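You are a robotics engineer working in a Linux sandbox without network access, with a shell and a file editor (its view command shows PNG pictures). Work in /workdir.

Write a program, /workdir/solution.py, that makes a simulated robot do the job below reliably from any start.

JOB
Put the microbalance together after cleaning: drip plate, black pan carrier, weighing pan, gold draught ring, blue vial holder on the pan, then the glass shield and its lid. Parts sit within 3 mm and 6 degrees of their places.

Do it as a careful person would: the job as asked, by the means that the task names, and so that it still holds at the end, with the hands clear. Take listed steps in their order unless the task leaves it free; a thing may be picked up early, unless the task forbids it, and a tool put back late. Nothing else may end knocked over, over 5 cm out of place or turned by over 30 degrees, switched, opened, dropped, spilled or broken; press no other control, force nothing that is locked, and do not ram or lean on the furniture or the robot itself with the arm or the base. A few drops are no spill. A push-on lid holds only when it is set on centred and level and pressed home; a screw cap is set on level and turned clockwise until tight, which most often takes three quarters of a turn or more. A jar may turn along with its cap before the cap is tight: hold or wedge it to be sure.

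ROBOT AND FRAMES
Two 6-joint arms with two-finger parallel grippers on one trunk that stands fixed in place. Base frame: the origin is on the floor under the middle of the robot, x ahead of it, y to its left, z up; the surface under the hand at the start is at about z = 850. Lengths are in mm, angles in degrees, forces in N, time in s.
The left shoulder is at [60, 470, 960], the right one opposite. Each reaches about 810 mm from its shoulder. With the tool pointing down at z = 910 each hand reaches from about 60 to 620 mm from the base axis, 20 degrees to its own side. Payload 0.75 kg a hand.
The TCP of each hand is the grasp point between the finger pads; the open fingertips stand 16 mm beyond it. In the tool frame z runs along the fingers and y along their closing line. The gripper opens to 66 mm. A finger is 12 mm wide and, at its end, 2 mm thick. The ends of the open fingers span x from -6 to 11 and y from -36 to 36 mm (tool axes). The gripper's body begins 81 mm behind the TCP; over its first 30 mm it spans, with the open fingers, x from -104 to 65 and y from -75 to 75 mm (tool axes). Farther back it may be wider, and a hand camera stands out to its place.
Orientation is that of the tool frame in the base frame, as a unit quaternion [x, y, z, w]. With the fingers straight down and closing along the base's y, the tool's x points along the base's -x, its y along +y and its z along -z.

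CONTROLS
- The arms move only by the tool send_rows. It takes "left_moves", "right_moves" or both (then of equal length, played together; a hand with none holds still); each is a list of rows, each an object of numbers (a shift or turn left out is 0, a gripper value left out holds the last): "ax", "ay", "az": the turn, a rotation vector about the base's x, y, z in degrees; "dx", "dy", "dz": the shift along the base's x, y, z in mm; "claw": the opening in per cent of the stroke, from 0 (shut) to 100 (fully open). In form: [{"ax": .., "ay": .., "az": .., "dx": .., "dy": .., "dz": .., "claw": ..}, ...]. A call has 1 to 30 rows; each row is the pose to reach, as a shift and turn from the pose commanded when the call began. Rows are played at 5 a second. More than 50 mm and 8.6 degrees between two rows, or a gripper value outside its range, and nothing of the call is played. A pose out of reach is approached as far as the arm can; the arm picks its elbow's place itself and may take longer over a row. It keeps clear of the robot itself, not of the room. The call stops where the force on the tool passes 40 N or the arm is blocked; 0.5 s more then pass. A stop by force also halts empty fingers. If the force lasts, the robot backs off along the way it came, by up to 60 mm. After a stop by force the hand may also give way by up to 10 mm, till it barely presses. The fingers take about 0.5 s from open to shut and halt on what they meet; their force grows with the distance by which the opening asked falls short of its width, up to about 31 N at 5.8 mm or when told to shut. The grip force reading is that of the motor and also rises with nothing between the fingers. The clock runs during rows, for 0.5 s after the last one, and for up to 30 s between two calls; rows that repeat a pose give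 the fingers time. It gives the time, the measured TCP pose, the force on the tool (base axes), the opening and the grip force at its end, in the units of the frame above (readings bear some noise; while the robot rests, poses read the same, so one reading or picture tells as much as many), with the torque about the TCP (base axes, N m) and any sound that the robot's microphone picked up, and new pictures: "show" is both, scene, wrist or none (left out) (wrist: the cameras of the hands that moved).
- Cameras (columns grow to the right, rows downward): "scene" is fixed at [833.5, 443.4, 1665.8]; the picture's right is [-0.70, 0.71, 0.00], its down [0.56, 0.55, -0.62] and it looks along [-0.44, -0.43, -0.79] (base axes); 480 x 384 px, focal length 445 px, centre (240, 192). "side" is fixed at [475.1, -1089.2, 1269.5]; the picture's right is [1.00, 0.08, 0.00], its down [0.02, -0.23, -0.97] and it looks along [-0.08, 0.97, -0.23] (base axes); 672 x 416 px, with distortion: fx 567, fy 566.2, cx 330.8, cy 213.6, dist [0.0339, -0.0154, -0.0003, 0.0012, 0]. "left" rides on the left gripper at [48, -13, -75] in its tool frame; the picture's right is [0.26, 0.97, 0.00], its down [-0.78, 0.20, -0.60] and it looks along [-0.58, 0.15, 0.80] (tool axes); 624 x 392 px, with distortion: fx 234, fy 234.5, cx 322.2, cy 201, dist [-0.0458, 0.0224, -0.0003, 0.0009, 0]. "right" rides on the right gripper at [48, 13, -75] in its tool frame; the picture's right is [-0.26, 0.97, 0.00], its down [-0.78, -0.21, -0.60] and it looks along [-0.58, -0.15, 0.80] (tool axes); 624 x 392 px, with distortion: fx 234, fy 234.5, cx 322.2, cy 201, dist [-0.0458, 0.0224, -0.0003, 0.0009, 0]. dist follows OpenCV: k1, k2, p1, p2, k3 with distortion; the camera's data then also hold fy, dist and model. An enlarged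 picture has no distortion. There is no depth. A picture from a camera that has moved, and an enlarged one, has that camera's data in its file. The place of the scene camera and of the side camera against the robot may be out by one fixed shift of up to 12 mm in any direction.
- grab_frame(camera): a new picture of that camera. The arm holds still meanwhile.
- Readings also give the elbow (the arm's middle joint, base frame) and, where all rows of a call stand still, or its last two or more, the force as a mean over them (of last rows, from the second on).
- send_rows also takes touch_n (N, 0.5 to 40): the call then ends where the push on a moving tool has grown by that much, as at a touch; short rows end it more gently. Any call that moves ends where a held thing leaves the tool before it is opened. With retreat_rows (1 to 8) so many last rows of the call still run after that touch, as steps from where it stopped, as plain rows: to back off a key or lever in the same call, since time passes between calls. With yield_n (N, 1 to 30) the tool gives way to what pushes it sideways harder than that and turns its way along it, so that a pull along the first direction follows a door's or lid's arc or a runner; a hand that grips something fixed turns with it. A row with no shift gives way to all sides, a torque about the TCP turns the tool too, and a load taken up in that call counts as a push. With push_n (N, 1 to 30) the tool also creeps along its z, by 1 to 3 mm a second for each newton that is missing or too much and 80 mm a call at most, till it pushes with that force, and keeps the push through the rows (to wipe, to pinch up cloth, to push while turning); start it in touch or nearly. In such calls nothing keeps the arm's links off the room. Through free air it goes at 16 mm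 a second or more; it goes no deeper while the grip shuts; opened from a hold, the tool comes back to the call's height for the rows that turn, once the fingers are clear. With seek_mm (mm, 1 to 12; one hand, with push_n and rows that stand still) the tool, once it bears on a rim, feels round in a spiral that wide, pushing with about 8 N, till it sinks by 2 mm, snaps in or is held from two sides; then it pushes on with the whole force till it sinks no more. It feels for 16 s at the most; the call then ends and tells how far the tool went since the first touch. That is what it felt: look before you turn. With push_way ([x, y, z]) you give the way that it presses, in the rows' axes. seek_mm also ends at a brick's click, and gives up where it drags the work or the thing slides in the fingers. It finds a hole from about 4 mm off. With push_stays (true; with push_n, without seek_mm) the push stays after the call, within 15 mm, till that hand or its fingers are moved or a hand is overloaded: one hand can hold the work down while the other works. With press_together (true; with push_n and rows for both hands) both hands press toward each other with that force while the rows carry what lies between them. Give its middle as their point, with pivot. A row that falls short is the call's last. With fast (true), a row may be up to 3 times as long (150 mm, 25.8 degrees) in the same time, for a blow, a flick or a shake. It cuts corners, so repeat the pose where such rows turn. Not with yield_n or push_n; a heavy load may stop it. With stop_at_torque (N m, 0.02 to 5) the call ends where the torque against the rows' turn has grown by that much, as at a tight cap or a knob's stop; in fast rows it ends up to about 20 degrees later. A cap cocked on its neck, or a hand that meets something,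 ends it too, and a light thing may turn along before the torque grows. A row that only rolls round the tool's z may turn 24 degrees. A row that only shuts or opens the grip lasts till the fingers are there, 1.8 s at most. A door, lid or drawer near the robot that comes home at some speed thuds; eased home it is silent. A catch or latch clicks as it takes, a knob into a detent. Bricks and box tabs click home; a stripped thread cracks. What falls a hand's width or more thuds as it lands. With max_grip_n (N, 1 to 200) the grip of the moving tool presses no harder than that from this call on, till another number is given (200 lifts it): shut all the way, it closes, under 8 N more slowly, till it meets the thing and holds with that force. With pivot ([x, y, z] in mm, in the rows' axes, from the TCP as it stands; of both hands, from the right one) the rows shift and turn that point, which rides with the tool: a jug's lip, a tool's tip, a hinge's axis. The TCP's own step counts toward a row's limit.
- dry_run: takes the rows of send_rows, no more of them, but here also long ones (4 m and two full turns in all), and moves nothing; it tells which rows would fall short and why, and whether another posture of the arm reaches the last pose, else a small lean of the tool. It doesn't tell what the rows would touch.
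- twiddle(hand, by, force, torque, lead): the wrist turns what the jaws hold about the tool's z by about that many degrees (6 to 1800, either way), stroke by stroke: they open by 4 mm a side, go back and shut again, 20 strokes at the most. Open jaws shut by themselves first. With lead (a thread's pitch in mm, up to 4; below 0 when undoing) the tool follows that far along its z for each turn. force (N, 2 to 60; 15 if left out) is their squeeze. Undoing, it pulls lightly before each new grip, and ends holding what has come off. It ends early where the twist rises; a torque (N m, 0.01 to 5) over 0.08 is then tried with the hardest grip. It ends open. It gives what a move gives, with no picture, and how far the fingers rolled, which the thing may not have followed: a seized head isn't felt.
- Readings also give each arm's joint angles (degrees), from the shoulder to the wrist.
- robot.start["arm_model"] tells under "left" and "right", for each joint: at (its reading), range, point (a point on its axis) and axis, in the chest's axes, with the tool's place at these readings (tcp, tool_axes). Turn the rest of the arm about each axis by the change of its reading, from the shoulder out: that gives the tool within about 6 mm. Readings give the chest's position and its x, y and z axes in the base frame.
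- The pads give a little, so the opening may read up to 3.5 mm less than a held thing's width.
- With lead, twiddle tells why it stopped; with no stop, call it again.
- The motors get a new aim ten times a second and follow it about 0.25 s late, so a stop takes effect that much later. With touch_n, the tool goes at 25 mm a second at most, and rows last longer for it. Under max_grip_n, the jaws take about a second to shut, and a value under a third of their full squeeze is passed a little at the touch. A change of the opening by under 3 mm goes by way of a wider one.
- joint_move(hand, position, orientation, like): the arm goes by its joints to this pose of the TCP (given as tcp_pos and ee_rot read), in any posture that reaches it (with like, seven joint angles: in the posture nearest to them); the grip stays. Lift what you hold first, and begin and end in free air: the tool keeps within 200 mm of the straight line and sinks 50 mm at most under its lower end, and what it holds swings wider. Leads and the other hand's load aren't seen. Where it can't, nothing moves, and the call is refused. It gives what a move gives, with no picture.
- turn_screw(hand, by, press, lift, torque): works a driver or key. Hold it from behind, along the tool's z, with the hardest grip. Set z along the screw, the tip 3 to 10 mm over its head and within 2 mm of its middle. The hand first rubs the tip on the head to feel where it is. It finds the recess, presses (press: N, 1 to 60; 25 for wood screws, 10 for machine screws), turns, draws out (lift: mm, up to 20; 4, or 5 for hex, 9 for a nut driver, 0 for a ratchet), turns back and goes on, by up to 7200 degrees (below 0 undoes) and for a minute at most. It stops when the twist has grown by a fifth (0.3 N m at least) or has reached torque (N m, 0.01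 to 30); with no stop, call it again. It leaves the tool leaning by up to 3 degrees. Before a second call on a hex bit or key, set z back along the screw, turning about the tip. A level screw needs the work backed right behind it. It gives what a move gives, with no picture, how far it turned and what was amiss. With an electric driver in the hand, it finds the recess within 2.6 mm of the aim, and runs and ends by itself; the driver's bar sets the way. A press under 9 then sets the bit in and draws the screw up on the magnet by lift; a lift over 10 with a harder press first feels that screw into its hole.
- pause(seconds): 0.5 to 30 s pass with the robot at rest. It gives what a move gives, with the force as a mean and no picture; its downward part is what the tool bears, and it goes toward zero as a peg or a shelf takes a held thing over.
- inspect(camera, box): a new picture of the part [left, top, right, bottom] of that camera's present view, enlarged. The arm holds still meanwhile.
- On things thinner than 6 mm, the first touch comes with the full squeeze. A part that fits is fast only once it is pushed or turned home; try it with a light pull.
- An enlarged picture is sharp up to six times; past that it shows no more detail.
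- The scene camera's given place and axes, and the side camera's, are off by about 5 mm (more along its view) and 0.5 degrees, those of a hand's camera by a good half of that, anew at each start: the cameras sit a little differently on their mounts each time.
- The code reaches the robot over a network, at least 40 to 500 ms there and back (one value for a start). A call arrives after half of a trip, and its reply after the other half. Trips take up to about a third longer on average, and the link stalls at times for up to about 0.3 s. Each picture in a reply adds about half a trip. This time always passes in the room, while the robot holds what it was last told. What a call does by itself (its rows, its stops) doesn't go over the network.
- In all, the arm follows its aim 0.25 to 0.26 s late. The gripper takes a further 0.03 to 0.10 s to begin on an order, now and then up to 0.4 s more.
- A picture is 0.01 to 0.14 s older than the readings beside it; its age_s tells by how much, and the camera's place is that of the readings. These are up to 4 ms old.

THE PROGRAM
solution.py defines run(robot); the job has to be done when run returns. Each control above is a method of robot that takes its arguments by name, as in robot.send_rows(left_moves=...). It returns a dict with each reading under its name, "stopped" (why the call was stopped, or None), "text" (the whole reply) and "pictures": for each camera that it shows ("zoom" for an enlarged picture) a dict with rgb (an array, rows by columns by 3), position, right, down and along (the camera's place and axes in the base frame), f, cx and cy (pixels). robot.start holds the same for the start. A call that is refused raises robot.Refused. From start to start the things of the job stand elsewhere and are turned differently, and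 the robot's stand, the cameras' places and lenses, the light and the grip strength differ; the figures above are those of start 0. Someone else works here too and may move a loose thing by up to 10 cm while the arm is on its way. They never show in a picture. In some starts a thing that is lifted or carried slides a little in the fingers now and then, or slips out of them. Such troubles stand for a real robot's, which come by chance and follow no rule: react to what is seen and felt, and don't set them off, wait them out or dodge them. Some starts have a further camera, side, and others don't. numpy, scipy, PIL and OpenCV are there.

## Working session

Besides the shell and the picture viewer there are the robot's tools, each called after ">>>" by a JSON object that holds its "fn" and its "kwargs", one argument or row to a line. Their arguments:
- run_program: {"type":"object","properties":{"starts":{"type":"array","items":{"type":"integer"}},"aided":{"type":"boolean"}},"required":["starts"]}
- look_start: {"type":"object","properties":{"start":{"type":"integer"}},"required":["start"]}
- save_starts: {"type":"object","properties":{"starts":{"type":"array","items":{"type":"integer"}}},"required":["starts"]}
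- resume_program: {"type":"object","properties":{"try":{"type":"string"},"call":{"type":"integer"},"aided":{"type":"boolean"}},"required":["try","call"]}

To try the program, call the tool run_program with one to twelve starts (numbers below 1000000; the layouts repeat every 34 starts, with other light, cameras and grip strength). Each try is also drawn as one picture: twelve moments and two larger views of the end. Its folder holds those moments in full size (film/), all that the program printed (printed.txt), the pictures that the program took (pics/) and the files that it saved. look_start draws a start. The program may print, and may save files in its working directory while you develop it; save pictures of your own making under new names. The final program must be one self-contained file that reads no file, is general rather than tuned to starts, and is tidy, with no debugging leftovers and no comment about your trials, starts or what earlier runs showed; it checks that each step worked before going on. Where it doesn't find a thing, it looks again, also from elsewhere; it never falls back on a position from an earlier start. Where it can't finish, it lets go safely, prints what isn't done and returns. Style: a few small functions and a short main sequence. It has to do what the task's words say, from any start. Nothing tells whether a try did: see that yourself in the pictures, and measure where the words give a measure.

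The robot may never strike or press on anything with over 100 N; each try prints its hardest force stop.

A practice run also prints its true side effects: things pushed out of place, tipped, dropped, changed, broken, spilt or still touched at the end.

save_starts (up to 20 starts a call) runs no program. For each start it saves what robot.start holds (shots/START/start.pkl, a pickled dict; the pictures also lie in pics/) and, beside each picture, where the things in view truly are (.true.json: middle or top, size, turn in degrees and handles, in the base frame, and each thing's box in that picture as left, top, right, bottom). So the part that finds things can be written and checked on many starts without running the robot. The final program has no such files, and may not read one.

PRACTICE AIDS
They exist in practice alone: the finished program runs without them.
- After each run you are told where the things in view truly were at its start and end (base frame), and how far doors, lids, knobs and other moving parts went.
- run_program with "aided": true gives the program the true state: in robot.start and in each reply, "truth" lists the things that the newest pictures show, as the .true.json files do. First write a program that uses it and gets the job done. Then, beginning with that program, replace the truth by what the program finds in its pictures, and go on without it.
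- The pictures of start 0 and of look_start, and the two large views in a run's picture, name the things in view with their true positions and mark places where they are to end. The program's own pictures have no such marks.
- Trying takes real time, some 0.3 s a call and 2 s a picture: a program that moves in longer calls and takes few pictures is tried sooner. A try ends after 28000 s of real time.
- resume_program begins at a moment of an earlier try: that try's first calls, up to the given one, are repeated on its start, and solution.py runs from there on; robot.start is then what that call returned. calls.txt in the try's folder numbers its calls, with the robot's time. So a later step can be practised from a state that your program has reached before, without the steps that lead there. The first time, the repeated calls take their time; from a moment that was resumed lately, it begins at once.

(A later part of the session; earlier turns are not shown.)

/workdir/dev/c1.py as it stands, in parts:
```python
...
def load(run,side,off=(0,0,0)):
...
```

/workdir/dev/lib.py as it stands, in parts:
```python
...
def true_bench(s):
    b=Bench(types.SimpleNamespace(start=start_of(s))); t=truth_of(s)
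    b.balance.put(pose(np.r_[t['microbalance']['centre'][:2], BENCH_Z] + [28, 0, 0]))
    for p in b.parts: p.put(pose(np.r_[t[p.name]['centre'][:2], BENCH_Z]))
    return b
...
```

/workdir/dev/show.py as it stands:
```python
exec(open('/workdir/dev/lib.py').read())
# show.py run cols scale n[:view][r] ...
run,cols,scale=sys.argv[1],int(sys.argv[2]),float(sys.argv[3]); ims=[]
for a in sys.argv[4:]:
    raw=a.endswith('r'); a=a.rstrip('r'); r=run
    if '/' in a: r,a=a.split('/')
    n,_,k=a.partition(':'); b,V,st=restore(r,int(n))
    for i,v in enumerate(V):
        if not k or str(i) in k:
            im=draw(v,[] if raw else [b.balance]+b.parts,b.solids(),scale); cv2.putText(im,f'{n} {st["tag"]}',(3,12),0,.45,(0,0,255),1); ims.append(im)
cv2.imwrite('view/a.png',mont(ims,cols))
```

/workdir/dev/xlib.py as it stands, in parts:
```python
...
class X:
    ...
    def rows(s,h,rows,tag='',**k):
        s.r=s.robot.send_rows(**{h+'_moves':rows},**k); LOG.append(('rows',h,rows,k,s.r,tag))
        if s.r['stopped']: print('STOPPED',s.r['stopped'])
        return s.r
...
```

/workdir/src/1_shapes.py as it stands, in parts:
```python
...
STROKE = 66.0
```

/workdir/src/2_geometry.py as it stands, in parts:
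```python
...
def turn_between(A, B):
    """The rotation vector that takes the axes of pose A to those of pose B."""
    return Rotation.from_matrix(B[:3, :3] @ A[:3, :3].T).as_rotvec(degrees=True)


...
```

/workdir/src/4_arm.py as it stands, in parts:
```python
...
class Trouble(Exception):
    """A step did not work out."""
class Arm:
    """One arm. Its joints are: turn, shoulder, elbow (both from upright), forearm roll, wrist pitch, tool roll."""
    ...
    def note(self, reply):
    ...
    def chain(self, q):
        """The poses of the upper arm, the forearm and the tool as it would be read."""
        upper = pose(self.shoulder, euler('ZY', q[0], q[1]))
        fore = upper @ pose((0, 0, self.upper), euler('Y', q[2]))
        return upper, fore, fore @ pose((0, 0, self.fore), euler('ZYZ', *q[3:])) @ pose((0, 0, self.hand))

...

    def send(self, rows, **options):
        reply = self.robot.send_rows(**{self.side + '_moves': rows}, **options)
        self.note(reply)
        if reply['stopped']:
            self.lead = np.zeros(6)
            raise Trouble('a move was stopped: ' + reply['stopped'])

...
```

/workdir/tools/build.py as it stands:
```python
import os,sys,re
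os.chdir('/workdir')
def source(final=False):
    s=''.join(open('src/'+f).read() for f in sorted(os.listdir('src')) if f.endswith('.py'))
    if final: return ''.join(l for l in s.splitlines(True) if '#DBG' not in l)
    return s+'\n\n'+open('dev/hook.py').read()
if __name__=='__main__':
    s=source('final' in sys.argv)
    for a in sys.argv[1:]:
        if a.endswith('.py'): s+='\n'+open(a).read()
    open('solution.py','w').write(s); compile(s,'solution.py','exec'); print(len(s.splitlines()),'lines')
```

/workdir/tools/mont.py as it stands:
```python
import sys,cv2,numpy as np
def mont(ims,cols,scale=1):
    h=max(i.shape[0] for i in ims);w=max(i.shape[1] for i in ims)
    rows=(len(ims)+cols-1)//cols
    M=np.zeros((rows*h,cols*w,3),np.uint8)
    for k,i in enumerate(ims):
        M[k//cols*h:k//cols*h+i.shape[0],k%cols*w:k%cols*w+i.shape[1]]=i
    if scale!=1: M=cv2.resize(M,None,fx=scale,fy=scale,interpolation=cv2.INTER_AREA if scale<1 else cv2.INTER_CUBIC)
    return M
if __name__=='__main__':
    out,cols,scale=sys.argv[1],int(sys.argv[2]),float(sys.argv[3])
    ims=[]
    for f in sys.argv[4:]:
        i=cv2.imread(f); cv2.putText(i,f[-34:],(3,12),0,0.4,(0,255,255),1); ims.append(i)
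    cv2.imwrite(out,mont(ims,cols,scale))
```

View /workdir/view/a.png

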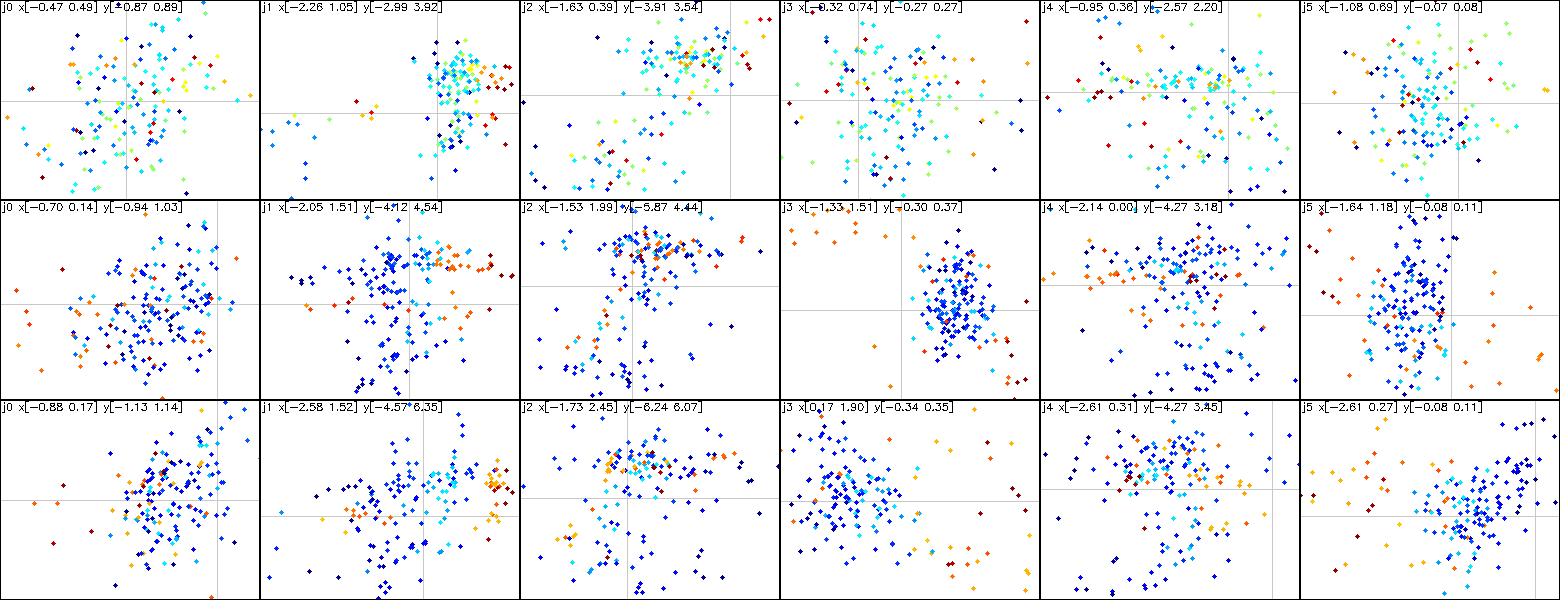

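```bash
cd /workdir && cat > dev/c2.py <<'EOF'
exec(open('/workdir/dev/c1.py').read().split("if __name__")[0])
arm,D=load(sys.argv[1],sys.argv[2]); a,b=map(int,sys.argv[3:5])
for p,d in zip(D,D[1:]):
    if a<=d['n']<=b:
        A=np.vstack([p['aims'][-1],d['aims']])
        print(d['n'],len(d['aims']),'%.1f'%(d['t']-p['t']),'q',d['q'][1:5].round(0),'daim',(A[-1]-A[0])[:5],'min1 %.1f'%(A[:,1].min()-A[-1,1]),'dq',(d['q']-p['q'])[:5],'lead',(A[-1]-d['q'])[:5])
EOF
grep -n 'grip glass\|result glass' runs/009_start17/trace.txt; python dev/c2.py 009_start17 left 280 330
```

```text
328:[279] grip glass shield 3.0 [ -8.2 -45.8  91.9]
388:[320] result glass shield [-0.  -0.4 -0.2] 0.6
280 7 2.3 q [  4. 111.  24.  38.] daim [ 0.   -1.84 -2.93 -2.86  3.85] min1 -2.9 dq [ 0.03 -1.84 -2.26 -3.16  3.71] lead [-0.35  1.1  -0.36  1.56 -0.71]
281 17 4.7 q [51. 24.  2. 72.] daim [ -1.01  46.13 -86.41 -23.29  33.37] min1 -46.1 dq [ -1.23  47.55 -87.49 -22.21  33.96] lead [-0.13 -0.32  0.72  0.48 -1.3 ]
285 9 7.7 q [51. 26.  2. 72.] daim [-0.15 -0.83  1.37  0.08  0.13] min1 -2.7 dq [ 0.03 -0.63  2.55 -0.2  -0.6 ] lead [-0.3  -0.52 -0.46  0.77 -0.57]
286 4 1.7 q [51. 23.  2. 73.] daim [-0.08  0.19 -2.98  0.09  0.26] min1 -0.2 dq [-0.08  0.38 -3.81  0.19  1.06] lead [-0.31 -0.7   0.38  0.66 -1.36]
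287 8 2.4 q [51. 26.  2. 71.] daim [-0.06 -0.48  2.84  0.07 -1.7 ] min1 -2.5 dq [-0.14 -0.48  3.07 -0.02 -2.09] lead [-0.23 -0.7   0.15  0.75 -0.97]
288 3 1.5 q [51. 24.  2. 72.] daim [ 0.3   0.13 -1.97 -0.1   1.37] min1 -0.1 dq [ 0.09  0.07 -1.77  0.04  1.45] lead [-0.03 -0.65 -0.04  0.62 -1.06]
289 3 1.5 q [51. 24.  2. 71.] daim [-0.02  0.35  1.69  0.04 -1.58] min1 -0.4 dq [ 0.1   0.56  0.32 -0.04 -0.85] lead [-0.15 -0.85  1.33  0.7  -1.79]
290 10 2.9 q [51. 25.  2. 71.] daim [-0.31 -0.56  0.33  0.08  0.44] min1 -2.5 dq [-0.34 -0.62  0.87  0.1  -0.41] lead [-0.13 -0.79  0.79  0.68 -0.94]
291 3 1.4 q [52. 23.  2. 71.] daim [ 0.43  0.6  -1.09 -0.16 -0.38] min1 -0.6 dq [ 0.15  1.43 -2.47  0.11  0.43] lead [ 0.16 -1.63  2.17  0.41 -1.76]
292 8 2.5 q [51. 27.  2. 69.] daim [ 0.03 -0.67  2.59  0.01 -1.26] min1 -2.6 dq [ 0.22 -0.93  4.28 -0.06 -2.18] lead [-0.03 -1.37  0.48  0.48 -0.84]
293 11 3.0 q [51. 22.  2. 73.] daim [-0.39 -0.18 -3.67  0.07  3.39] min1 -2.3 dq [-0.26 -0.05 -4.39  0.04  3.89] lead [-0.15 -1.49  1.19  0.51 -1.34]
294 8 2.5 q [51. 25.  2. 71.] daim [ 0.27 -0.47  2.9  -0.02 -1.97] min1 -2.5 dq [ 0.22 -0.48  2.37 -0.   -1.6 ] lead [-0.11 -1.49  1.73  0.49 -1.71]
295 13 3.5 q [50. 36.  3. 62.] daim [-0.34 -0.32  9.12  0.53 -8.78] min1 -2.0 dq [-0.2  -0.48 10.79  0.36 -9.74] lead [-0.25 -1.33  0.05  0.66 -0.74]
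299 3 4.6 q [50. 31.  3. 64.] daim [ 0.22  1.39 -4.52 -0.1   2.66] min1 -1.4 dq [ 0.06  0.43 -4.59 -0.1   2.87] lead [-0.09 -0.36  0.13  0.65 -0.95]
300 8 2.5 q [50. 37.  3. 60.] daim [-0.21 -1.41  6.05  0.14 -4.18] min1 -2.7 dq [-0.12 -0.92  6.04  0.32 -4.4 ] lead [-0.18 -0.85  0.14  0.47 -0.73]
301 3 1.5 q [50. 33.  3. 63.] daim [ 0.22  0.89 -3.96 -0.1   2.6 ] min1 -0.9 dq [ 0.08  0.69 -4.01 -0.22  2.73] lead [-0.04 -0.65  0.19  0.59 -0.85]
302 8 2.5 q [50. 37.  3. 60.] daim [ 0.02 -0.92  3.51  0.05 -2.13] min1 -2.6 dq [ 0.11 -0.4   3.71 -0.13 -2.42] lead [-0.13 -1.17 -0.01  0.76 -0.56]
303 4 1.7 q [50. 33.  3. 64.] daim [-0.25  1.15 -4.77 -0.04  3.17] min1 -1.1 dq [-0.21  0.13 -4.24  0.04  3.43] lead [-0.17 -0.15 -0.54  0.69 -0.83]
304 8 2.6 q [50. 35.  3. 61.] daim [ 0.36 -0.42  3.55 -0.04 -2.68] min1 -2.6 dq [ 0.22  0.02  2.83  0.05 -2.82] lead [-0.03 -0.6   0.18  0.59 -0.69]
305 10 2.9 q [49. 34.  3. 62.] daim [-0.28 -0.15 -1.1   0.05  0.8 ] min1 -2.6 dq [ 0.01 -0.56 -0.89 -0.12  0.93] lead [-0.32 -0.19 -0.03  0.76 -0.82]
306 8 2.5 q [49. 37.  3. 60.] daim [-0.08 -0.56  3.01  0.11 -1.98] min1 -2.7 dq [-0.09  0.06  2.39  0.08 -1.82] lead [-0.3  -0.82  0.59  0.8  -0.98]
307 3 1.5 q [49. 37.  3. 61.] daim [ 0.02  0.31 -1.63 -0.04  0.85] min1 -0.3 dq [-0.   -0.   -0.24  0.14  0.57] lead [-0.28 -0.51 -0.79  0.63 -0.7 ]
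308 2 1.3 q [50. 33.  3. 63.] daim [-0.04  1.01 -3.03 -0.03  2.02] min1 -1.0 dq [-0.14  0.7  -3.39  0.21  2.09] lead [-0.18 -0.2  -0.44  0.38 -0.77]
309 22 5.3 q [50. 36.  3. 61.] daim [ 0.02 -0.73  2.91  0.03 -1.72] min1 -2.6 dq [ 0.04 -0.2   2.53 -0.43 -1.31] lead [-0.21 -0.73 -0.06  0.85 -1.18]
310 5 1.9 q [50. 35.  3. 61.] daim [ 0.34  0.7  -0.92 -0.09 -0.45] min1 -0.7 dq [ 0.13  0.12 -1.04  0.03 -0.44] lead [-0.   -0.15  0.07  0.72 -1.18]
311 22 5.4 q [49. 38.  3. 59.] daim [-0.01 -1.3   3.51  0.06 -1.55] min1 -2.7 dq [ 0.08 -0.92  3.29  0.17 -1.8 ] lead [-0.09 -0.52  0.29  0.61 -0.93]
312 4 1.6 q [49. 38.  3. 59.] daim [-0.35  0.27  0.49  0.15 -0.74] min1 -0.3 dq [-0.18  0.    0.49  0.1  -0.63] lead [-0.27 -0.26  0.29  0.66 -1.04]
313 3 1.5 q [49. 39.  3. 58.] daim [ 0.21  0.08  0.44 -0.   -0.52] min1 -0.1 dq [ 0.03  0.06  0.22 -0.05 -0.27] lead [-0.09 -0.23  0.51  0.71 -1.29]
314 2 1.3 q [49. 39.  3. 58.] daim [ 0.01  0.03  0.21  0.   -0.24] min1 -0.0 dq [ 0.04  0.03  0.23 -0.1  -0.43] lead [-0.12 -0.23  0.49  0.81 -1.09]
318 2 4.9 q [49. 39.  3. 57.] daim [0. 0. 0. 0. 0.] min1 0.0 dq [-0.07 -0.    0.15  0.23 -0.36] lead [-0.05 -0.23  0.34  0.57 -0.73]
319 6 2.1 q [50. 31.  3. 64.] daim [-0.    1.09 -8.35 -0.22  6.79] min1 -1.1 dq [ 0.02  1.11 -8.1   0.07  6.83] lead [-0.08 -0.24  0.08  0.29 -0.78]
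321 2 3.0 q [50. 31.  3. 64.] daim [0. 0. 0. 0. 0.] min1 0.0 dq [ 0.01  0.06 -0.13 -0.01  0.07] lead [-0.09 -0.31  0.21  0.3  -0.85]
322 18 5.3 q [ 29.  92. -45.  39.] daim [ 29.58 -20.77  60.84 -48.71 -25.15] min1 -5.4 dq [ 29.9  -21.49  60.94 -48.39 -24.87] lead [-0.41  0.41  0.11 -0.02 -1.13]
324 2 2.4 q [ 30.  93. -50.  37.] daim [-0.3   0.59  1.42 -5.5  -3.3 ] min1 -0.6 dq [-0.15  0.61  1.21 -5.02 -2.9 ] lead [-0.57  0.39  0.33 -0.5  -1.53]
326 2 2.0 q [ 30.  93. -51.  36.] daim [ 0.33  0.65  0.21 -1.   -0.44] min1 -0.7 dq [ 0.15  0.48  0.24 -0.77 -0.35] lead [-0.39  0.56  0.3  -0.73 -1.62]
327 3 1.6 q [ 32.  94. -54.  35.] daim [-0.    1.87  0.89 -3.3  -1.64] min1 -1.9 dq [ 0.05  1.82  0.86 -2.86 -1.54] lead [-0.45  0.61  0.33 -1.17 -1.72]
328 2 1.2 q [ 32.  94. -55.  34.] daim [-0.24  0.54  0.12 -0.84 -0.41] min1 -0.5 dq [-0.26  0.45  0.11 -0.53 -0.68] lead [-0.42  0.69  0.34 -1.48 -1.46]
329 2 1.5 q [ 32.  94. -55.  34.] daim [0. 0. 0. 0. 0.] min1 0.0 dq [ 0.04  0.04  0.12 -0.89 -0.08] lead [-0.47  0.65  0.22 -0.58 -1.38]
330 8 2.6 q [ 30.  93. -51.  36.] daim [ 0.   -2.12 -1.82  4.2   2.13] min1 -2.8 dq [-0.15 -1.94 -1.09  4.21  1.98] lead [-0.31  0.48 -0.52 -0.59 -1.23]
```

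```bash
cd /workdir && cp -r src src_v1 && python - <<'EOF'
s=open('src/4_arm.py').read()
a=s.index('    def send(self'); 
s=s[:a]+'''    def engage(self):
        """Gives the arm a known command to count its rows from."""
        self.aim = self.q.copy()
        T = self.read.T
        self.note(self.robot.joint_move(hand=self.side, position=T[:3, 3].tolist(),
                                        orientation=Rotation.from_matrix(T[:3, :3]).as_quat().tolist()))

    def send(self, rows):
        reply = self.robot.send_rows(**{self.side + '_moves': rows})
        self.note(reply)
        if reply['stopped']:
            self.aim = self.q.copy()
            raise Trouble('a move was stopped: ' + reply['stopped'])

    def play(self, aims, step):
        """Sends the command through the given joint angles, in rows of at most `step` mm."""
        poses = [self.chain(self.aim)[2]]
        for a, b in zip([self.aim, *aims], aims):
            fine = [self.chain(q)[2] for q in np.linspace(a, b, 5)]
            count = max(max(norm((B - A)[:3, 3]) / step, norm(turn_between(A, B)) / 7) for A, B in zip(fine, fine[1:]))
            poses += [self.chain(q)[2] for q in np.linspace(a, b, int(4 * count) + 2)[1:]]
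        self.aim = aims[-1]
        for i in range(0, len(poses) - 1, 30):
            origin, rest = poses[i], poses[i + 1:i + 31]
            steps = [np.r_[(T - origin)[:3, 3], turn_between(origin, T)].tolist() for T in rest]
            self.send([dict(zip(('dx', 'dy', 'dz', 'ax', 'ay', 'az'), s)) for s in steps])

    def jaws(self, opening):
        self.send([{'claw': float(np.clip(100 * opening / STROKE, 0, 100))}] * 2)
'''
open('dev/arm_x.py','w').write(s)
EOF
cat > dev/e20.py <<'EOF'
import pickle
def trace(*a): pass
def run(robot):
    log=[]
    arms=[Arm(robot,s) for s in ('left','right')]
    for arm in arms:
        q0=arm.q.copy(); arm.engage(); log.append((arm.side,'engage',arm.aim.copy(),arm.q.copy()))
    def go(arm,tag,aims,step=30,rest=4):
        arm.play([*aims]+[aims[-1]]*rest,step); log.append((arm.side,tag,arm.aim.copy(),arm.q.copy()))
    for arm,s in zip(arms,(1,-1)):
        go(arm,'park',[np.array([0,-12,100,0,92,0.])])
    for arm,s in zip(arms,(1,-1)):
        for k,P in enumerate(([0,-5,115,0,45,0],[0,20,85,0,45,0],[10*s,38,55,0,55,0],[20*s,45,33,0,62,0])):
            P=np.array(P,float); go(arm,f'P{k}',[P])
            for j,amp in ((1,2.5),(2,1.5),(4,1.5),(0,1.0),(3,1.5)):
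                for f in (1,.6,.2,-.2,-.6,-1,-.6,-.2,.2,.6,1,0) if (j<3 and s>0 or k==3) else (1,-1,0):
                    d=np.zeros(6); d[j]=amp*f; go(arm,f'P{k}j{j}',[P+d],10)
        go(arm,'park',[np.array([0,-12,100,0,92,0.])])
    pickle.dump(log,open('log.pkl','wb'))
EOF
cat src/1_shapes.py src/2_geometry.py src/3_vision.py dev/arm_x.py dev/e20.py > solution.py; python - <<'EOF'
exec(open('/workdir/dev/lib.py').read())
b=true_bench(0); a=b.arms[0]
for P in ([0,-5,115,0,45,0],[0,20,85,0,45,0],[10,38,55,0,55,0],[20,45,33,0,62,0]): print(a.chain(np.array(P,float))[2][:3,3])
EOF
```

```text
[399.7 470.  981.2]
[554.3 470.  996.9]
[ 644.8  573.1 1016. ]
[ 659.7  688.2 1085.7]
```

```bash
cd /workdir && sed -i 's/(\[0,-5,115,0,45,0\],\[0,20,85,0,45,0\],\[10\*s,38,55,0,55,0\],\[20\*s,45,33,0,62,0\])/([-70*s,-5,115,0,45,0],[-70*s,20,85,0,45,0],[-70*s,38,55,0,55,0],[-70*s,48,33,0,62,0])/' dev/e20.py && cat src/1_shapes.py src/2_geometry.py src/3_vision.py dev/arm_x.py dev/e20.py > solution.py && grep -n 'enumerate((' solution.py
```

```text
501:        for k,P in enumerate(([-70*s,-5,115,0,45,0],[-70*s,20,85,0,45,0],[-70*s,38,55,0,55,0],[-70*s,48,33,0,62,0])):
```

>>> {"fn": "run_program", "kwargs": {
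  "starts": [0,15,17,26]
}}

```text
start 0: the program ran to its end; ended at 665 s after 307 calls; force stops 0; side effects: none; picture: runs/010_start0/film.png
truly, at the start (base frame, mm): drip plate middle [595.0, -114.0, 857.0], turned -144.0 degrees; pan carrier middle [322.0, 300.0, 862.0], turned 116.0 degrees; weighing pan middle [360.0, -23.0, 857.0], turned 88.0 degrees; draught ring middle [404.0, -178.0, 873.0], turned 69.0 degrees; vial holder middle [356.0, 50.0, 870.0], turned 85.0 degrees; glass shield middle [431.0, 239.0, 900.0], turned 111.0 degrees; shield lid middle [583.0, 318.0, 866.0], turned -129.0 degrees; microbalance middle [555.0, 90.0, 893.0], turned -90.0 degrees; cell light button middle [658.0, -110.0, 1140.0], slid to -0.0 (shut 0.0, open 2.0)
truly, at the end (base frame, mm): drip plate middle [595.0, -114.0, 857.0], turned -144.0 degrees; pan carrier middle [322.0, 300.0, 862.0], turned 116.0 degrees; weighing pan middle [360.0, -23.0, 857.0], turned 88.0 degrees; draught ring middle [404.0, -178.0, 873.0], turned 69.0 degrees; vial holder middle [356.0, 50.0, 870.0], turned 85.0 degrees; glass shield middle [431.0, 239.0, 900.0], turned 111.0 degrees; shield lid middle [583.0, 318.0, 866.0], turned -129.0 degrees; top drawer middle [519.0, -375.0, 736.0], slid to 0.0 (shut 0.0, open 475.0)
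truly, parts that move: cell light button slides from 0 (shut) to 2 (open) mm: -0 at the start, -0 to -0 on the way, -0 at the end; top drawer slides from 0 (shut) to 475 (open) mm: 0 at the start, 0 to 0 on the way, 0 at the end

start 15: the program ran to its end; ended at 621 s after 307 calls; force stops 0; side effects: none; picture: runs/010_start15/film.png
truly, at the start (base frame, mm): drip plate middle [489.0, -163.0, 857.0], turned -104.0 degrees; pan carrier middle [356.0, 235.0, 862.0], turned 138.0 degrees; weighing pan middle [386.0, -142.0, 857.0], turned -166.0 degrees; draught ring middle [366.0, 65.0, 873.0], turned 162.0 degrees; vial holder middle [394.0, -66.0, 870.0], turned 179.0 degrees; glass shield middle [467.0, 174.0, 900.0], turned 84.0 degrees; shield lid middle [612.0, 177.0, 866.0], turned -18.0 degrees; microbalance middle [555.0, -10.0, 893.0], turned -90.0 degrees; cell light button middle [658.0, -210.0, 1140.0], slid to -0.0 (shut 0.0, open 2.0)
truly, at the end (base frame, mm): drip plate middle [489.0, -163.0, 857.0], turned -104.0 degrees; pan carrier middle [356.0, 235.0, 862.0], turned 138.0 degrees; weighing pan middle [386.0, -142.0, 857.0], turned -166.0 degrees; draught ring middle [366.0, 65.0, 873.0], turned 162.0 degrees; vial holder middle [394.0, -66.0, 870.0], turned 179.0 degrees; glass shield middle [467.0, 174.0, 900.0], turned 84.0 degrees; shield lid middle [612.0, 177.0, 866.0], turned -18.0 degrees; top drawer middle [519.0, -475.0, 736.0], slid to 0.0 (shut 0.0, open 475.0); cell light button middle [658.0, -210.0, 1140.0], slid to -0.0 (shut 0.0, open 2.0)
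truly, parts that move: cell light button slides from 0 (shut) to 2 (open) mm: -0 at the start, -0 to -0 on the way, -0 at the end; top drawer slides from 0 (shut) to 475 (open) mm: 0 at the start, 0 to 0 on the way, 0 at the end

start 17: the program ran to its end; ended at 626 s after 307 calls; force stops 0; side effects: none; picture: runs/010_start17/film.png
truly, at the start (base frame, mm): drip plate middle [556.0, -103.0, 857.0], turned -6.0 degrees; pan carrier middle [353.0, -102.0, 862.0], turned -78.0 degrees; weighing pan middle [445.0, -128.0, 857.0], turned 109.0 degrees; draught ring middle [431.0, -36.0, 873.0], turned 14.0 degrees; vial holder middle [345.0, 62.0, 870.0], turned -37.0 degrees; glass shield middle [403.0, 306.0, 900.0], turned 169.0 degrees; shield lid middle [531.0, 282.0, 866.0], turned -97.0 degrees; microbalance middle [555.0, 90.0, 893.0], turned -90.0 degrees; cell light button middle [658.0, -110.0, 1140.0], slid to -0.0 (shut 0.0, open 2.0)
truly, at the end (base frame, mm): drip plate middle [556.0, -103.0, 857.0], turned -6.0 degrees; pan carrier middle [353.0, -102.0, 862.0], turned -78.0 degrees; weighing pan middle [445.0, -128.0, 857.0], turned 109.0 degrees; draught ring middle [431.0, -36.0, 873.0], turned 14.0 degrees; vial holder middle [345.0, 62.0, 870.0], turned -37.0 degrees; glass shield middle [403.0, 306.0, 900.0], turned 169.0 degrees; shield lid middle [531.0, 282.0, 866.0], turned -97.0 degrees; top drawer middle [519.0, -375.0, 736.0], slid to 0.0 (shut 0.0, open 475.0)
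truly, parts that move: cell light button slides from 0 (shut) to 2 (open) mm: -0 at the start, -0 to -0 on the way, -0 at the end; top drawer slides from 0 (shut) to 475 (open) mm: 0 at the start, 0 to 0 on the way, 0 at the end

start 26: the program ran to its end; ended at 523 s after 307 calls; force stops 0; side effects: none; picture: runs/010_start26/film.png
truly, at the start (base frame, mm): drip plate middle [315.0, -164.0, 857.0], turned 89.0 degrees; pan carrier middle [352.0, 115.0, 862.0], turned 87.0 degrees; weighing pan middle [313.0, 24.0, 857.0], turned 51.0 degrees; draught ring middle [421.0, -122.0, 873.0], turned 57.0 degrees; vial holder middle [526.0, -97.0, 870.0], turned 145.0 degrees; glass shield middle [346.0, 262.0, 900.0], turned -75.0 degrees; shield lid middle [513.0, 241.0, 866.0], turned -169.0 degrees; microbalance middle [505.0, 40.0, 893.0], turned -90.0 degrees; cell light button middle [608.0, -160.0, 1140.0], slid to -0.0 (shut 0.0, open 2.0)
truly, at the end (base frame, mm): drip plate middle [315.0, -164.0, 857.0], turned 89.0 degrees; pan carrier middle [352.0, 115.0, 862.0], turned 87.0 degrees; weighing pan middle [313.0, 24.0, 857.0], turned 51.0 degrees; draught ring middle [421.0, -122.0, 873.0], turned 57.0 degrees; vial holder middle [526.0, -97.0, 870.0], turned 145.0 degrees; glass shield middle [346.0, 262.0, 900.0], turned -75.0 degrees; shield lid middle [513.0, 241.0, 866.0], turned -169.0 degrees; top drawer middle [469.0, -425.0, 736.0], slid to 0.0 (shut 0.0, open 475.0); cell light button middle [608.0, -160.0, 1140.0], slid to -0.0 (shut 0.0, open 2.0)
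truly, parts that move: cell light button slides from 0 (shut) to 2 (open) mm: -0 at the start, -0 to -0 on the way, -0 at the end; top drawer slides from 0 (shut) to 475 (open) mm: 0 at the start, 0 to 0 on the way, 0 at the end
```

```bash
cd /workdir
cat > dev/c3.py <<'EOF'
exec(open('/workdir/dev/lib.py').read())
np.set_printoptions(precision=2)
for s in (0,17):
    L=pickle.load(open(f'runs/010_start{s}/log.pkl','rb'))
    for side,tag,aim,q in L:
        if 'j' not in tag and (side=='left' or s==0): print(s,side[0],tag,aim-q)
L=pickle.load(open(f'runs/010_start0/log.pkl','rb'))
for t in ('P3j1','P3j2','P3j4','P3j3'):
    print(t); R=[(a,q) for side,tag,a,q in L if side=='left' and tag==t]; P=R[-1][0]
    for a,q in R: print('  %.2f'%(a-P).sum(),(q-P)[:5])
EOF
python dev/c3.py
```

```text
0 l engage [ 0.   -0.13 -0.06  0.01  0.03  0.  ]
0 r engage [-0.03 -0.15 -0.19  0.06 -0.02 -0.01]
0 l park [ 0.16 -1.29  0.08 -0.22 -0.28  0.39]
0 r park [-0.73 -1.31 -0.05  0.09 -0.48 -0.84]
0 l P0 [-0.27  0.1  -0.28 -0.1  -0.09  0.13]
0 l P1 [-0.37 -0.19 -0.76  0.12 -0.02 -0.5 ]
0 l P2 [-0.1  -0.72 -0.28  0.04 -0.01 -0.16]
0 l P3 [-0.08 -0.63 -0.71 -0.07  0.09 -0.12]
0 l park [ 0.38 -1.29  0.16 -0.11 -0.13  0.15]
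0 r P0 [-0.03  0.55  0.13  0.35 -1.01 -0.39]
0 r P1 [ 0.18 -0.32 -0.57 -0.13 -0.24  0.22]
0 r P2 [-0.24 -0.23 -0.85  0.44  0.18 -0.34]
0 r P3 [-0.1  -0.94  0.37  0.13 -0.55  0.03]
0 r park [-0.14 -1.21 -0.5   0.    0.56  0.2 ]
17 l engage [ 0.07 -0.16  0.02 -0.12 -0.06  0.05]
17 l park [ 0.45 -1.31  0.06  0.01 -0.24  0.33]
17 l P0 [-0.31 -0.07  0.4   0.01 -0.7   0.03]
17 l P1 [-0.3  -0.77 -0.27  0.23  0.16 -0.56]
17 l P2 [-0.01 -0.37 -0.74  0.09 -0.25 -0.03]
17 l P3 [-0.04 -0.24 -1.48 -0.13  0.62  0.1 ]
17 l park [ 0.31 -1.06 -0.25  0.    0.51  0.19]
P3j1
  2.50 [ 0.11  2.96  0.57 -0.01 -0.27]
  1.50 [ 0.07  3.07  0.55  0.12 -0.12]
  0.50 [ 0.1   2.84  1.18 -0.02 -0.61]
  -0.50 [ 0.09  2.41  0.4  -0.25  0.32]
  -1.50 [ 0.01  1.45  0.13 -0.12  0.42]
  -2.50 [ 0.06  0.56  0.35 -0.21  0.33]
  -1.50 [ 0.07  0.43  0.67 -0.17 -0.15]
  -0.50 [ 0.06  0.48  0.52 -0.1   0.03]
  0.50 [ 0.01  0.97  0.52  0.12 -0.07]
  1.50 [ 0.04  1.67  1.01 -0.04 -0.43]
  2.50 [ 0.02  2.45  1.66 -0.07 -0.93]
  0.00 [ 0.04  2.4   0.7  -0.18  0.02]
P3j2
  1.50 [ 0.03  2.39  2.43 -0.03 -0.43]
  0.90 [ 0.05  2.35  1.64 -0.2   0.17]
  0.30 [ 0.04  2.31  1.12 -0.19 -0.14]
  -0.30 [ 0.05  2.33  0.4  -0.22  0.23]
  -0.90 [ 0.08  2.17  0.52 -0.26 -0.15]
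  -1.50 [ 0.05  2.13 -0.65 -0.2   0.18]
  -0.90 [ 0.07  2.08  0.18 -0.21 -0.43]
  -0.30 [ 0.05  2.02  0.67 -0.16 -0.28]
  0.30 [ 0.04  2.09  0.72 -0.1  -0.23]
  0.90 [ 0.08  2.01  0.86 -0.04  0.21]
  1.50 [0.04 2.1  1.7  0.05 0.24]
  0.00 [0.05 1.76 0.96 0.07 0.  ]
P3j4
  1.50 [0.04 1.91 0.53 0.01 1.84]
  0.90 [0.01 1.74 0.78 0.01 0.74]
  0.30 [ 0.01  1.75  0.82 -0.08  0.18]
  -0.30 [ 0.02  1.76  0.41 -0.01 -0.2 ]
  -0.90 [ 0.01  1.81  1.17 -0.17 -1.15]
  -1.50 [ 0.01  1.7   1.18  0.02 -1.35]
  -0.90 [ 0.02  1.68  1.11 -0.06 -1.17]
  -0.30 [ 0.02  1.74  0.56 -0.2  -0.03]
  0.30 [-0.    1.56  0.31 -0.15  0.56]
  0.90 [ 0.02  1.77  0.18 -0.18  0.91]
  1.50 [ 0.03  1.57  0.7  -0.17  1.61]
  0.00 [ 0.04  1.5   0.73 -0.18  0.19]
P3j3
  1.50 [ 0.04  1.35  1.01  1.58 -0.22]
  0.90 [0.03 1.45 0.45 1.06 0.32]
  0.30 [0.03 1.42 0.46 0.55 0.25]
  -0.30 [ 0.03  1.41  0.46 -0.08  0.15]
  -0.90 [-0.03  1.31  0.59 -0.45  0.09]
  -1.50 [-0.01  1.41  0.38 -1.05  0.2 ]
  -0.90 [ 0.03  1.43  0.28 -0.93  0.27]
  -0.30 [ 0.03  1.36  0.46 -0.42  0.08]
  0.30 [0.03 1.31 0.47 0.24 0.15]
  0.90 [0.05 1.34 0.38 0.58 0.16]
  1.50 [0.04 1.22 0.58 1.28 0.05]
  0.00 [0.05 1.46 0.05 0.06 0.44]
```

```bash
cd /workdir && cat > dev/c4.py <<'EOF'
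exec(open('/workdir/dev/c1.py').read().split("if __name__")[0])
arm,D=load('009_start17','left')
for d in D:
    if 299<=d['n']<=321:
        ja=d['ja']; print(d['n'],ja,'ik-ja',d['q'][:5]-[-ja[0]*0+d['q'][0],ja[1],ja[3],-ja[4],ja[5]], 'lead',(d['aims'][-1]-d['q'])[1:5])
EOF
python dev/c4.py; grep -v '^$' runs/010_start0/calls.txt | sed -n '1,4p' | cut -c1-250; python - <<'EOF'
import pickle
R=pickle.load(open('/workdir/runs/009_start17/rows.pkl','rb'))
for n,kw,r in R[100:102]: print({k:v for k,v in r.items() if 'right' in k or 'left_ee' in k})
EOF
```

```text
299 [40.5 39.3  0.  42.1 -2.7 64.5  5.2] ik-ja [  0.    11.15 -11.09  -0.07  -0.08] lead [-0.36  0.13  0.65 -0.95]
300 [40.5 38.4  0.  48.1 -2.9 60.2  5.7] ik-ja [  0.    11.13 -11.05   0.05  -0.18] lead [-0.85  0.14  0.47 -0.73]
301 [40.5 39.   0.  44.2 -2.8 62.8  5.7] ik-ja [  0.    11.22 -11.16  -0.07  -0.05] lead [-0.65  0.19  0.59 -0.85]
302 [40.4 38.7  0.  47.7 -2.6 60.5  5.2] ik-ja [  0.    11.12 -10.95   0.    -0.17] lead [-1.17 -0.01  0.76 -0.56]
303 [40.6 38.7  0.  43.6 -2.6 63.8  5.5] ik-ja [  0.    11.26 -11.1    0.04  -0.04] lead [-0.15 -0.54  0.69 -0.83]
304 [40.4 38.8  0.  46.5 -2.7 61.   5.4] ik-ja [  0.    11.18 -11.16  -0.01  -0.06] lead [-0.6   0.18  0.59 -0.69]
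305 [40.4 38.3  0.  45.4 -2.6 62.1  5.3] ik-ja [  0.    11.12 -10.95  -0.04  -0.23] lead [-0.19 -0.03  0.76 -0.82]
306 [40.5 38.2  0.  48.1 -2.6 60.1  5.4] ik-ja [  0.    11.29 -11.26   0.04  -0.04] lead [-0.82  0.59  0.8  -0.98]
307 [40.5 38.3  0.  47.7 -2.8 60.7  5.5] ik-ja [  0.    11.18 -11.1   -0.02  -0.08] lead [-0.51 -0.79  0.63 -0.7 ]
308 [40.6 39.   0.  44.3 -2.9 62.8  5.6] ik-ja [  0.    11.19 -11.09   0.09  -0.09] lead [-0.2  -0.44  0.38 -0.77]
309 [40.6 38.8  0.  46.7 -2.6 61.6  5.3] ik-ja [  0.    11.18 -10.96  -0.05  -0.2 ] lead [-0.73 -0.06  0.85 -1.18]
310 [40.4 38.9  0.  45.8 -2.6 61.1  5.3] ik-ja [  0.    11.2  -11.1   -0.01  -0.14] lead [-0.15  0.07  0.72 -1.18]
311 [40.3 38.   0.  49.  -2.7 59.3  5.2] ik-ja [  0.    11.18 -11.02   0.06  -0.14] lead [-0.52  0.29  0.61 -0.93]
312 [40.5 38.   0.  49.5 -2.8 58.7  5.6] ik-ja [  0.    11.18 -11.03   0.06  -0.18] lead [-0.26  0.29  0.66 -1.04]
313 [40.5 38.1  0.  49.8 -2.8 58.3  5.6] ik-ja [  0.    11.14 -11.11   0.01  -0.05] lead [-0.23  0.51  0.71 -1.29]
314 [40.5 38.1  0.  50.  -2.8 58.   5.6] ik-ja [  0.    11.16 -11.08  -0.09  -0.18] lead [-0.23  0.49  0.81 -1.09]
318 [40.5 38.1  0.  50.2 -2.8 57.6  5.6] ik-ja [  0.    11.16 -11.13   0.14  -0.14] lead [-0.23  0.34  0.57 -0.73]
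319 [40.4 39.1  0.  42.2 -2.9 64.3  5.2] ik-ja [  0.    11.27 -11.22   0.11  -0.01] lead [-0.24  0.08  0.29 -0.78]
321 [40.4 39.1  0.  42.2 -2.9 64.3  5.2] ik-ja [  0.    11.33 -11.35   0.1    0.06] lead [-0.31  0.21  0.3  -0.85]
1 1.1 s joint_move
2 2.3 s joint_move
3 6.6 s send_rows
4 12.0 s send_rows
{'left_ee_rot': [0.0, 1.0, 0.004, 0.015], 'right_tcp_pos': [521.0, -188.9, 890.5], 'right_ee_rot': [-0.222, 0.957, 0.055, 0.181], 'right_wrist_force': [-9.1, -5.0, -0.6], 'right_torque': [-0.02, -0.07, 0.01], 'right_gripper_width': 48.8, 'right_grip_force': 25.7, 'right_joint angles': [31.6, 27.7, 0.0, 86.4, -1.0, 44.2, 6.1], 'right_elbow': [223.8, -368.9, 1198.1], "right joints allow a turn about the tool's z of": [170.0, -180.0]}
{'left_ee_rot': [0.0, 1.0, 0.004, 0.015], 'right_tcp_pos': [345.0, -91.7, 906.7], 'right_ee_rot': [-0.396, 0.899, 0.087, 0.165], 'right_wrist_force': [6.2, 8.5, -0.9], 'right_mean force': [6.36, 8.88, -1.25], 'right_torque': [-0.17, 0.12, -0.01], 'right_gripper_width': 48.8, 'right_grip_force': 26.0, 'right_joint angles': [53.2, 15.2, 0.0, 103.0, -0.9, 40.5, 6.3], 'right_elbow': [140.9, -361.1, 1233.9], "right joints allow a turn about the tool's z of": [170.0, -180.0]}
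```

```bash
cd /workdir && cat > dev/c5.py <<'EOF'
exec(open('/workdir/dev/lib.py').read())
np.set_printoptions(precision=2)
for j in (1,2,4,0,3):
  print('joint',j,'(centre, half band) for P0..P3')
  for s in (0,15,17,26):
    L=pickle.load(open(f'runs/010_start{s}/log.pkl','rb')); out=''
    for side in ('left','right'):
      for k in range(4):
        R=np.array([(a-q)[j] for sd,tag,a,q in L if sd==side and tag==f'P{k}j{j}'])
        up,dn=(np.mean(R[[0,9,10]]),np.mean(R[[4,5]])) if len(R)>3 else (R[0],R[1])
        out+=' %5.2f %4.2f |'%((up+dn)/2,(up-dn)/2)
      out+='|'
    print('  ',out)
L=pickle.load(open(f'runs/010_start17/log.pkl','rb'))
for t in ('P1j1','P2j1','P3j1'):
    print(t); R=[(a,q) for side,tag,a,q in L if side=='left' and tag==t]; P=R[-1][0]
    for j in (1,2,4): print('  ',np.array([(q-P)[j] for a,q in R]))
EOF
python dev/c5.py
```

```text
joint 1 (centre, half band) for P0..P3
    -0.72 0.63 | -1.15 1.03 | -1.65 1.03 | -1.60 1.41 || -0.59 0.94 | -1.25 1.13 | -1.80 1.12 | -1.89 1.45 ||
    -0.86 0.88 | -1.27 1.08 | -1.56 1.29 | -1.71 1.43 || -0.90 0.64 | -1.14 0.97 | -1.57 1.17 | -1.59 1.33 ||
    -0.88 0.68 | -1.27 1.15 | -1.57 1.12 | -1.90 1.39 || -0.87 0.84 | -1.19 0.90 | -1.72 1.29 | -1.82 1.53 ||
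    -0.71 0.79 | -1.13 0.95 | -1.45 1.21 | -1.60 1.18 || -0.70 0.93 | -1.21 1.07 | -1.48 1.41 | -1.62 1.37 ||
joint 2 (centre, half band) for P0..P3
    -0.42 0.47 | -0.25 0.50 | -0.34 0.49 | -0.75 0.39 || -0.11 0.40 | -0.41 0.65 | -0.95 0.66 |  0.08 -0.26 ||
    -0.22 0.40 | -0.38 0.40 | -0.32 0.30 | -0.23 0.18 || -0.53 0.47 | -0.13 0.51 | -0.51 0.30 | -0.41 0.30 ||
    -0.39 0.36 | -0.42 0.47 | -0.22 -0.03 | -0.08 0.26 || -0.27 0.56 | -0.48 0.61 |  0.03 0.63 | -0.44 0.30 ||
    -0.26 0.39 | -0.25 0.34 | -0.29 0.35 | -0.57 0.04 || -0.28 0.30 | -0.34 0.39 | -0.62 0.51 | -0.39 0.19 ||
joint 4 (centre, half band) for P0..P3
    -0.14 0.25 | -0.21 0.39 | -0.44 0.21 | -0.05 -0.10 || -0.12 0.32 | -0.19 0.41 |  0.16 -0.09 |  0.07 0.38 ||
    -0.12 0.21 | -0.10 0.12 | -0.18 0.52 | -0.03 0.18 || -0.33 0.60 | -0.07 0.24 | -0.45 0.33 | -0.04 0.34 ||
    -0.08 0.34 |  0.16 0.19 |  0.08 -0.05 | -0.58 0.30 || -0.47 0.52 | -0.01 0.25 | -0.80 0.12 | -0.11 0.60 ||
    -0.15 0.46 | -0.22 0.10 |  0.33 0.25 | -0.35 0.42 ||  0.07 0.30 | -0.49 0.47 | -0.04 0.52 | -0.16 0.39 ||
joint 0 (centre, half band) for P0..P3
     0.11 0.12 | -0.07 0.15 | -0.12 0.12 |  0.03 0.12 || -0.16 0.15 | -0.04 0.04 |  0.00 0.14 | -0.01 0.10 ||
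    -0.03 0.12 |  0.05 0.17 | -0.01 0.10 |  0.01 0.12 || -0.08 0.14 | -0.17 0.07 | -0.07 0.09 |  0.00 0.13 ||
     0.06 0.16 | -0.00 0.16 |  0.02 0.18 | -0.10 0.17 ||  0.06 0.21 |  0.00 0.07 |  0.07 0.09 | -0.14 0.17 ||
    -0.10 0.16 | -0.04 0.16 |  0.05 0.05 |  0.06 0.13 ||  0.04 0.18 |  0.01 0.09 | -0.05 0.08 | -0.11 0.13 ||
joint 3 (centre, half band) for P0..P3
    -0.07 0.05 | -0.24 0.17 |  0.17 0.21 | -0.15 0.30 || -0.20 0.35 | -0.17 0.53 |  0.10 0.26 |  0.13 0.14 ||
     0.07 0.36 | -0.15 0.24 | -0.21 0.25 | -0.08 0.36 || -0.10 -0.19 |  0.17 -0.04 |  0.11 0.20 |  0.05 0.22 ||
    -0.36 0.06 |  0.12 0.02 |  0.17 0.06 | -0.04 0.08 || -0.25 0.02 | -0.34 -0.04 | -0.10 0.24 | -0.05 0.21 ||
    -0.16 0.32 | -0.37 0.10 |  0.19 0.26 | -0.04 0.20 ||  0.19 0.28 |  0.31 0.02 |  0.09 0.20 |  0.12 0.18 ||
P1j1
   [ 2.97  3.05  2.86  1.78  0.91 -0.07 -0.17 -0.15  0.48  1.42  2.47  2.31]
   [ 0.17 -0.02  0.09  0.17  0.19  0.08  0.19  0.2   0.27  0.37  0.48  0.49]
   [0.19 0.42 0.07 0.01 0.04 0.26 0.07 0.25 0.05 0.11 0.18 0.25]
P2j1
   [2.88 2.84 2.84 2.35 1.22 0.16 0.19 0.08 1.01 1.89 3.07 2.85]
   [0.59 0.6  0.41 0.34 0.27 0.38 0.38 0.62 0.33 0.37 0.24 0.21]
   [ 0.22  0.32  0.45  0.38  0.19  0.15 -0.14 -0.25  0.12  0.13  0.19  0.58]
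P3j1
   [2.81 2.87 2.77 2.73 1.79 0.78 0.72 0.68 0.8  2.1  3.13 3.19]
   [ 1.    0.45  0.66  0.2   0.17  0.02  0.55  0.85  0.89  0.24  0.14 -0.2 ]
   [-0.12  0.22 -0.21  0.58  0.45  0.64 -0.14 -0.03 -0.22  0.44  0.54  0.55]
```

```bash
cd /workdir && cat > dev/c6.py <<'EOF'
exec(open('/workdir/dev/lib.py').read())
np.set_printoptions(precision=2)
b=true_bench(0); A={a.side:a for a in b.arms}
R=[]
for s in (0,15,17,26):
    L=pickle.load(open(f'runs/010_start{s}/log.pkl','rb'))
    R+=[(s,sd,tag,a,q) for sd,tag,a,q in L if 'j' in tag]
# is the residual the same in the four starts?
for t in ('P1j2','P3j1','P3j4'):
    for s in (0,15,17,26): print(t,s,np.array([(q-a)[4] for ss,sd,tag,a,q in R if ss==s and sd=='left' and tag==t]))
for j in (3,4,5):
    r=np.array([(q-a)[j] for ss,sd,tag,a,q in R if sd=='left']).reshape(4,-1)
    print(j,'sd',r.std(),'autocorr',[round(np.corrcoef(r[:,k:].ravel(),r[:,:-k].ravel())[0,1],2) for k in (1,2,3,5,8)],'across starts',np.corrcoef(r)[0])
EOF
python dev/c6.py
```

```text
P1j2 0 [0.1  0.15 0.29 0.23 0.11 0.13 0.09 0.13 0.04 0.05 0.16 0.36]
P1j2 15 [-0.03  0.25  0.13  0.15  0.17  0.18  0.3  -0.2  -0.15 -0.13 -0.02  0.16]
P1j2 17 [ 0.14  0.02  0.49  0.05  0.16  0.31 -0.09 -0.03  0.06  0.1   0.13  0.26]
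P1j2 26 [ 0.01  0.06 -0.13  0.02  0.08  0.39  0.47  0.18  0.3   0.19  0.13  0.09]
P3j1 0 [-0.27 -0.12 -0.61  0.32  0.42  0.33 -0.15  0.03 -0.07 -0.43 -0.93  0.02]
P3j1 15 [-0.19  0.4  -0.2   0.37  0.29  0.56  0.02  0.24 -0.2  -0.06 -0.06  0.2 ]
P3j1 17 [-0.12  0.22 -0.21  0.58  0.45  0.64 -0.14 -0.03 -0.22  0.44  0.54  0.55]
P3j1 26 [ 0.4   0.28  0.52  0.03  0.19  0.02  0.15 -0.37 -0.38  0.    0.03  0.43]
P3j4 0 [ 0.34 -0.16 -0.12  0.1  -0.25  0.15 -0.27  0.27  0.26  0.01  0.11  0.19]
P3j4 15 [-0.15  0.48  0.24  0.05  0.45 -0.03 -0.19  0.08 -0.25 -0.23 -0.05  0.67]
P3j4 17 [ 0.18  0.7   0.36  0.73  0.98  0.77  0.6   0.27  0.37 -0.09  0.75  0.73]
P3j4 26 [-0.66  0.35  0.75  0.53  0.62  0.91  0.19  0.21  0.02  0.19  0.25  0.83]
3 sd 0.2063755099092947 autocorr [np.float64(0.33), np.float64(0.26), np.float64(0.06), np.float64(-0.01), np.float64(0.07)] across starts [1.   0.32 0.06 0.13]
4 sd 0.24234643020714192 autocorr [np.float64(0.31), np.float64(0.28), np.float64(0.08), np.float64(-0.08), np.float64(-0.02)] across starts [ 1.    0.25 -0.03 -0.03]
5 sd 0.2545635421415068 autocorr [np.float64(0.55), np.float64(0.45), np.float64(0.21), np.float64(0.15), np.float64(0.22)] across starts [ 1.    0.31 -0.02 -0.07]
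```

```bash
cd /workdir
sed -n '/plan pan carrier/,$p' runs/009_start32/trace.txt | cut -c1-260 | head -24; sed -n '/plan weighing/,/TROUBLE/p' runs/009_start15/trace.txt | cut -c1-200 | head; python dev/show.py 009_start32 3 0.9 18 19 009_start15/17 009_start15/2
```

```text
[119] plan pan carrier right cost 13.9 13.9 to [533.2  89.8 918. ] tilt 55 [ 40.2  52.8  67.  -65.6  34.   84.9] [50.2 63.  33.6 -1.3 31.1 -2.1]
[120] travel right 20 20 0 5.6
[122] look18 sight_part carrier:0.18/256 bias [ 0.3 -5.5 -7.4] [-0.8  0.1  4.2]
[122] TROUBLE the pan carrier is not where it was 51.8
[125] look19 trouble carrier:0.12/138,0.54/37,0.63/49 bias [ 0.3 -5.5 -7.4] [-0.8  0.1  4.2]
[127] travel right 20 0 0 15.2
[134] TRUTH {'name': 'pan carrier', 'centre': [607.0, -147.0, 862.0], 'size': [38.0, 38.0, 24.0], 'yaw': -43.0, 'tilt': 0, 'foot_top_z': [850.0, 874.0]}
[134] look20 after trouble carrier:0.70/74,0.70/64,0.66/38,0.72/102,0.00/0,0.00/0
[134] plan pan carrier right cost 14.1 14.1 to [533.2  89.8 918. ] tilt 55 [ 40.8  53.5  67.  -71.7  34.8  89.9] [ 46.3  63.8  33.3  27.7  32.  -38.9]
[135] travel right 0 0 0 18.3
[136] MOVED pan carrier [607.0, -147.0, 862.0] [609.0, -137.0, 864.0] 57
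[137] look21 sight_part carrier:0.18/306 bias [ 4.2  1.8 -5.9] [-1.2 -0.4  4.4]
[137] TROUBLE the pan carrier is not where it was 51.8
[140] look22 trouble carrier:0.20/158,0.05/27,0.07/38 bias [ 4.2  1.8 -5.9] [-1.2 -0.4  4.4]
[142] travel right 0 0 0 15.5
[149] TRUTH {'name': 'pan carrier', 'centre': [611.0, -137.0, 863.0], 'size': [38.0, 38.0, 24.0], 'yaw': -27.0, 'tilt': 58, 'foot_top_z': [836.0, 891.0]}
[149] look23 after trouble carrier:0.23/74,0.26/64,0.27/38,0.12/100,0.00/0,0.00/0
[99] plan weighing pan right cost 7.2 7.2 to [583.1 -10.  936.5] tilt 45 [ 31.5  29.4 106.1  68.9  30.7 -98.2] [39.5 57.7 37.1  3.4 43.3 -0.5]
[99] travel left 0 0 0 24.7
[101] travel right 0 0 0 18.5
[103] MOVED weighing pan [386.0, -142.0, 857.0] [376.0, -124.0, 858.0] 0
[104] look17 sight_part pan:0.07/529 bias [ 0.2 12.5 -8.5] [ 0.9 -4.  -2.8]
[104] TROUBLE the weighing pan is not where it was 62.1
[117] plan weighing pan left cost 8.4 8.4 to [583.1 -10.  936.5] tilt 45 [-72.2  65.8  38.3  44.2  54.1 -74. ] [-41.6  59.   34.5  -3.2  41.5   3.2]
[118] travel left 0 0 0 20.1
[120] look20 sight_part pan:0.52/536 bias [-2.8 -5.1 -2.5] [-0.3 -1.9 -0.1]
[120]   shift [ -0.7  -1.5 -11.3] 1.3
```

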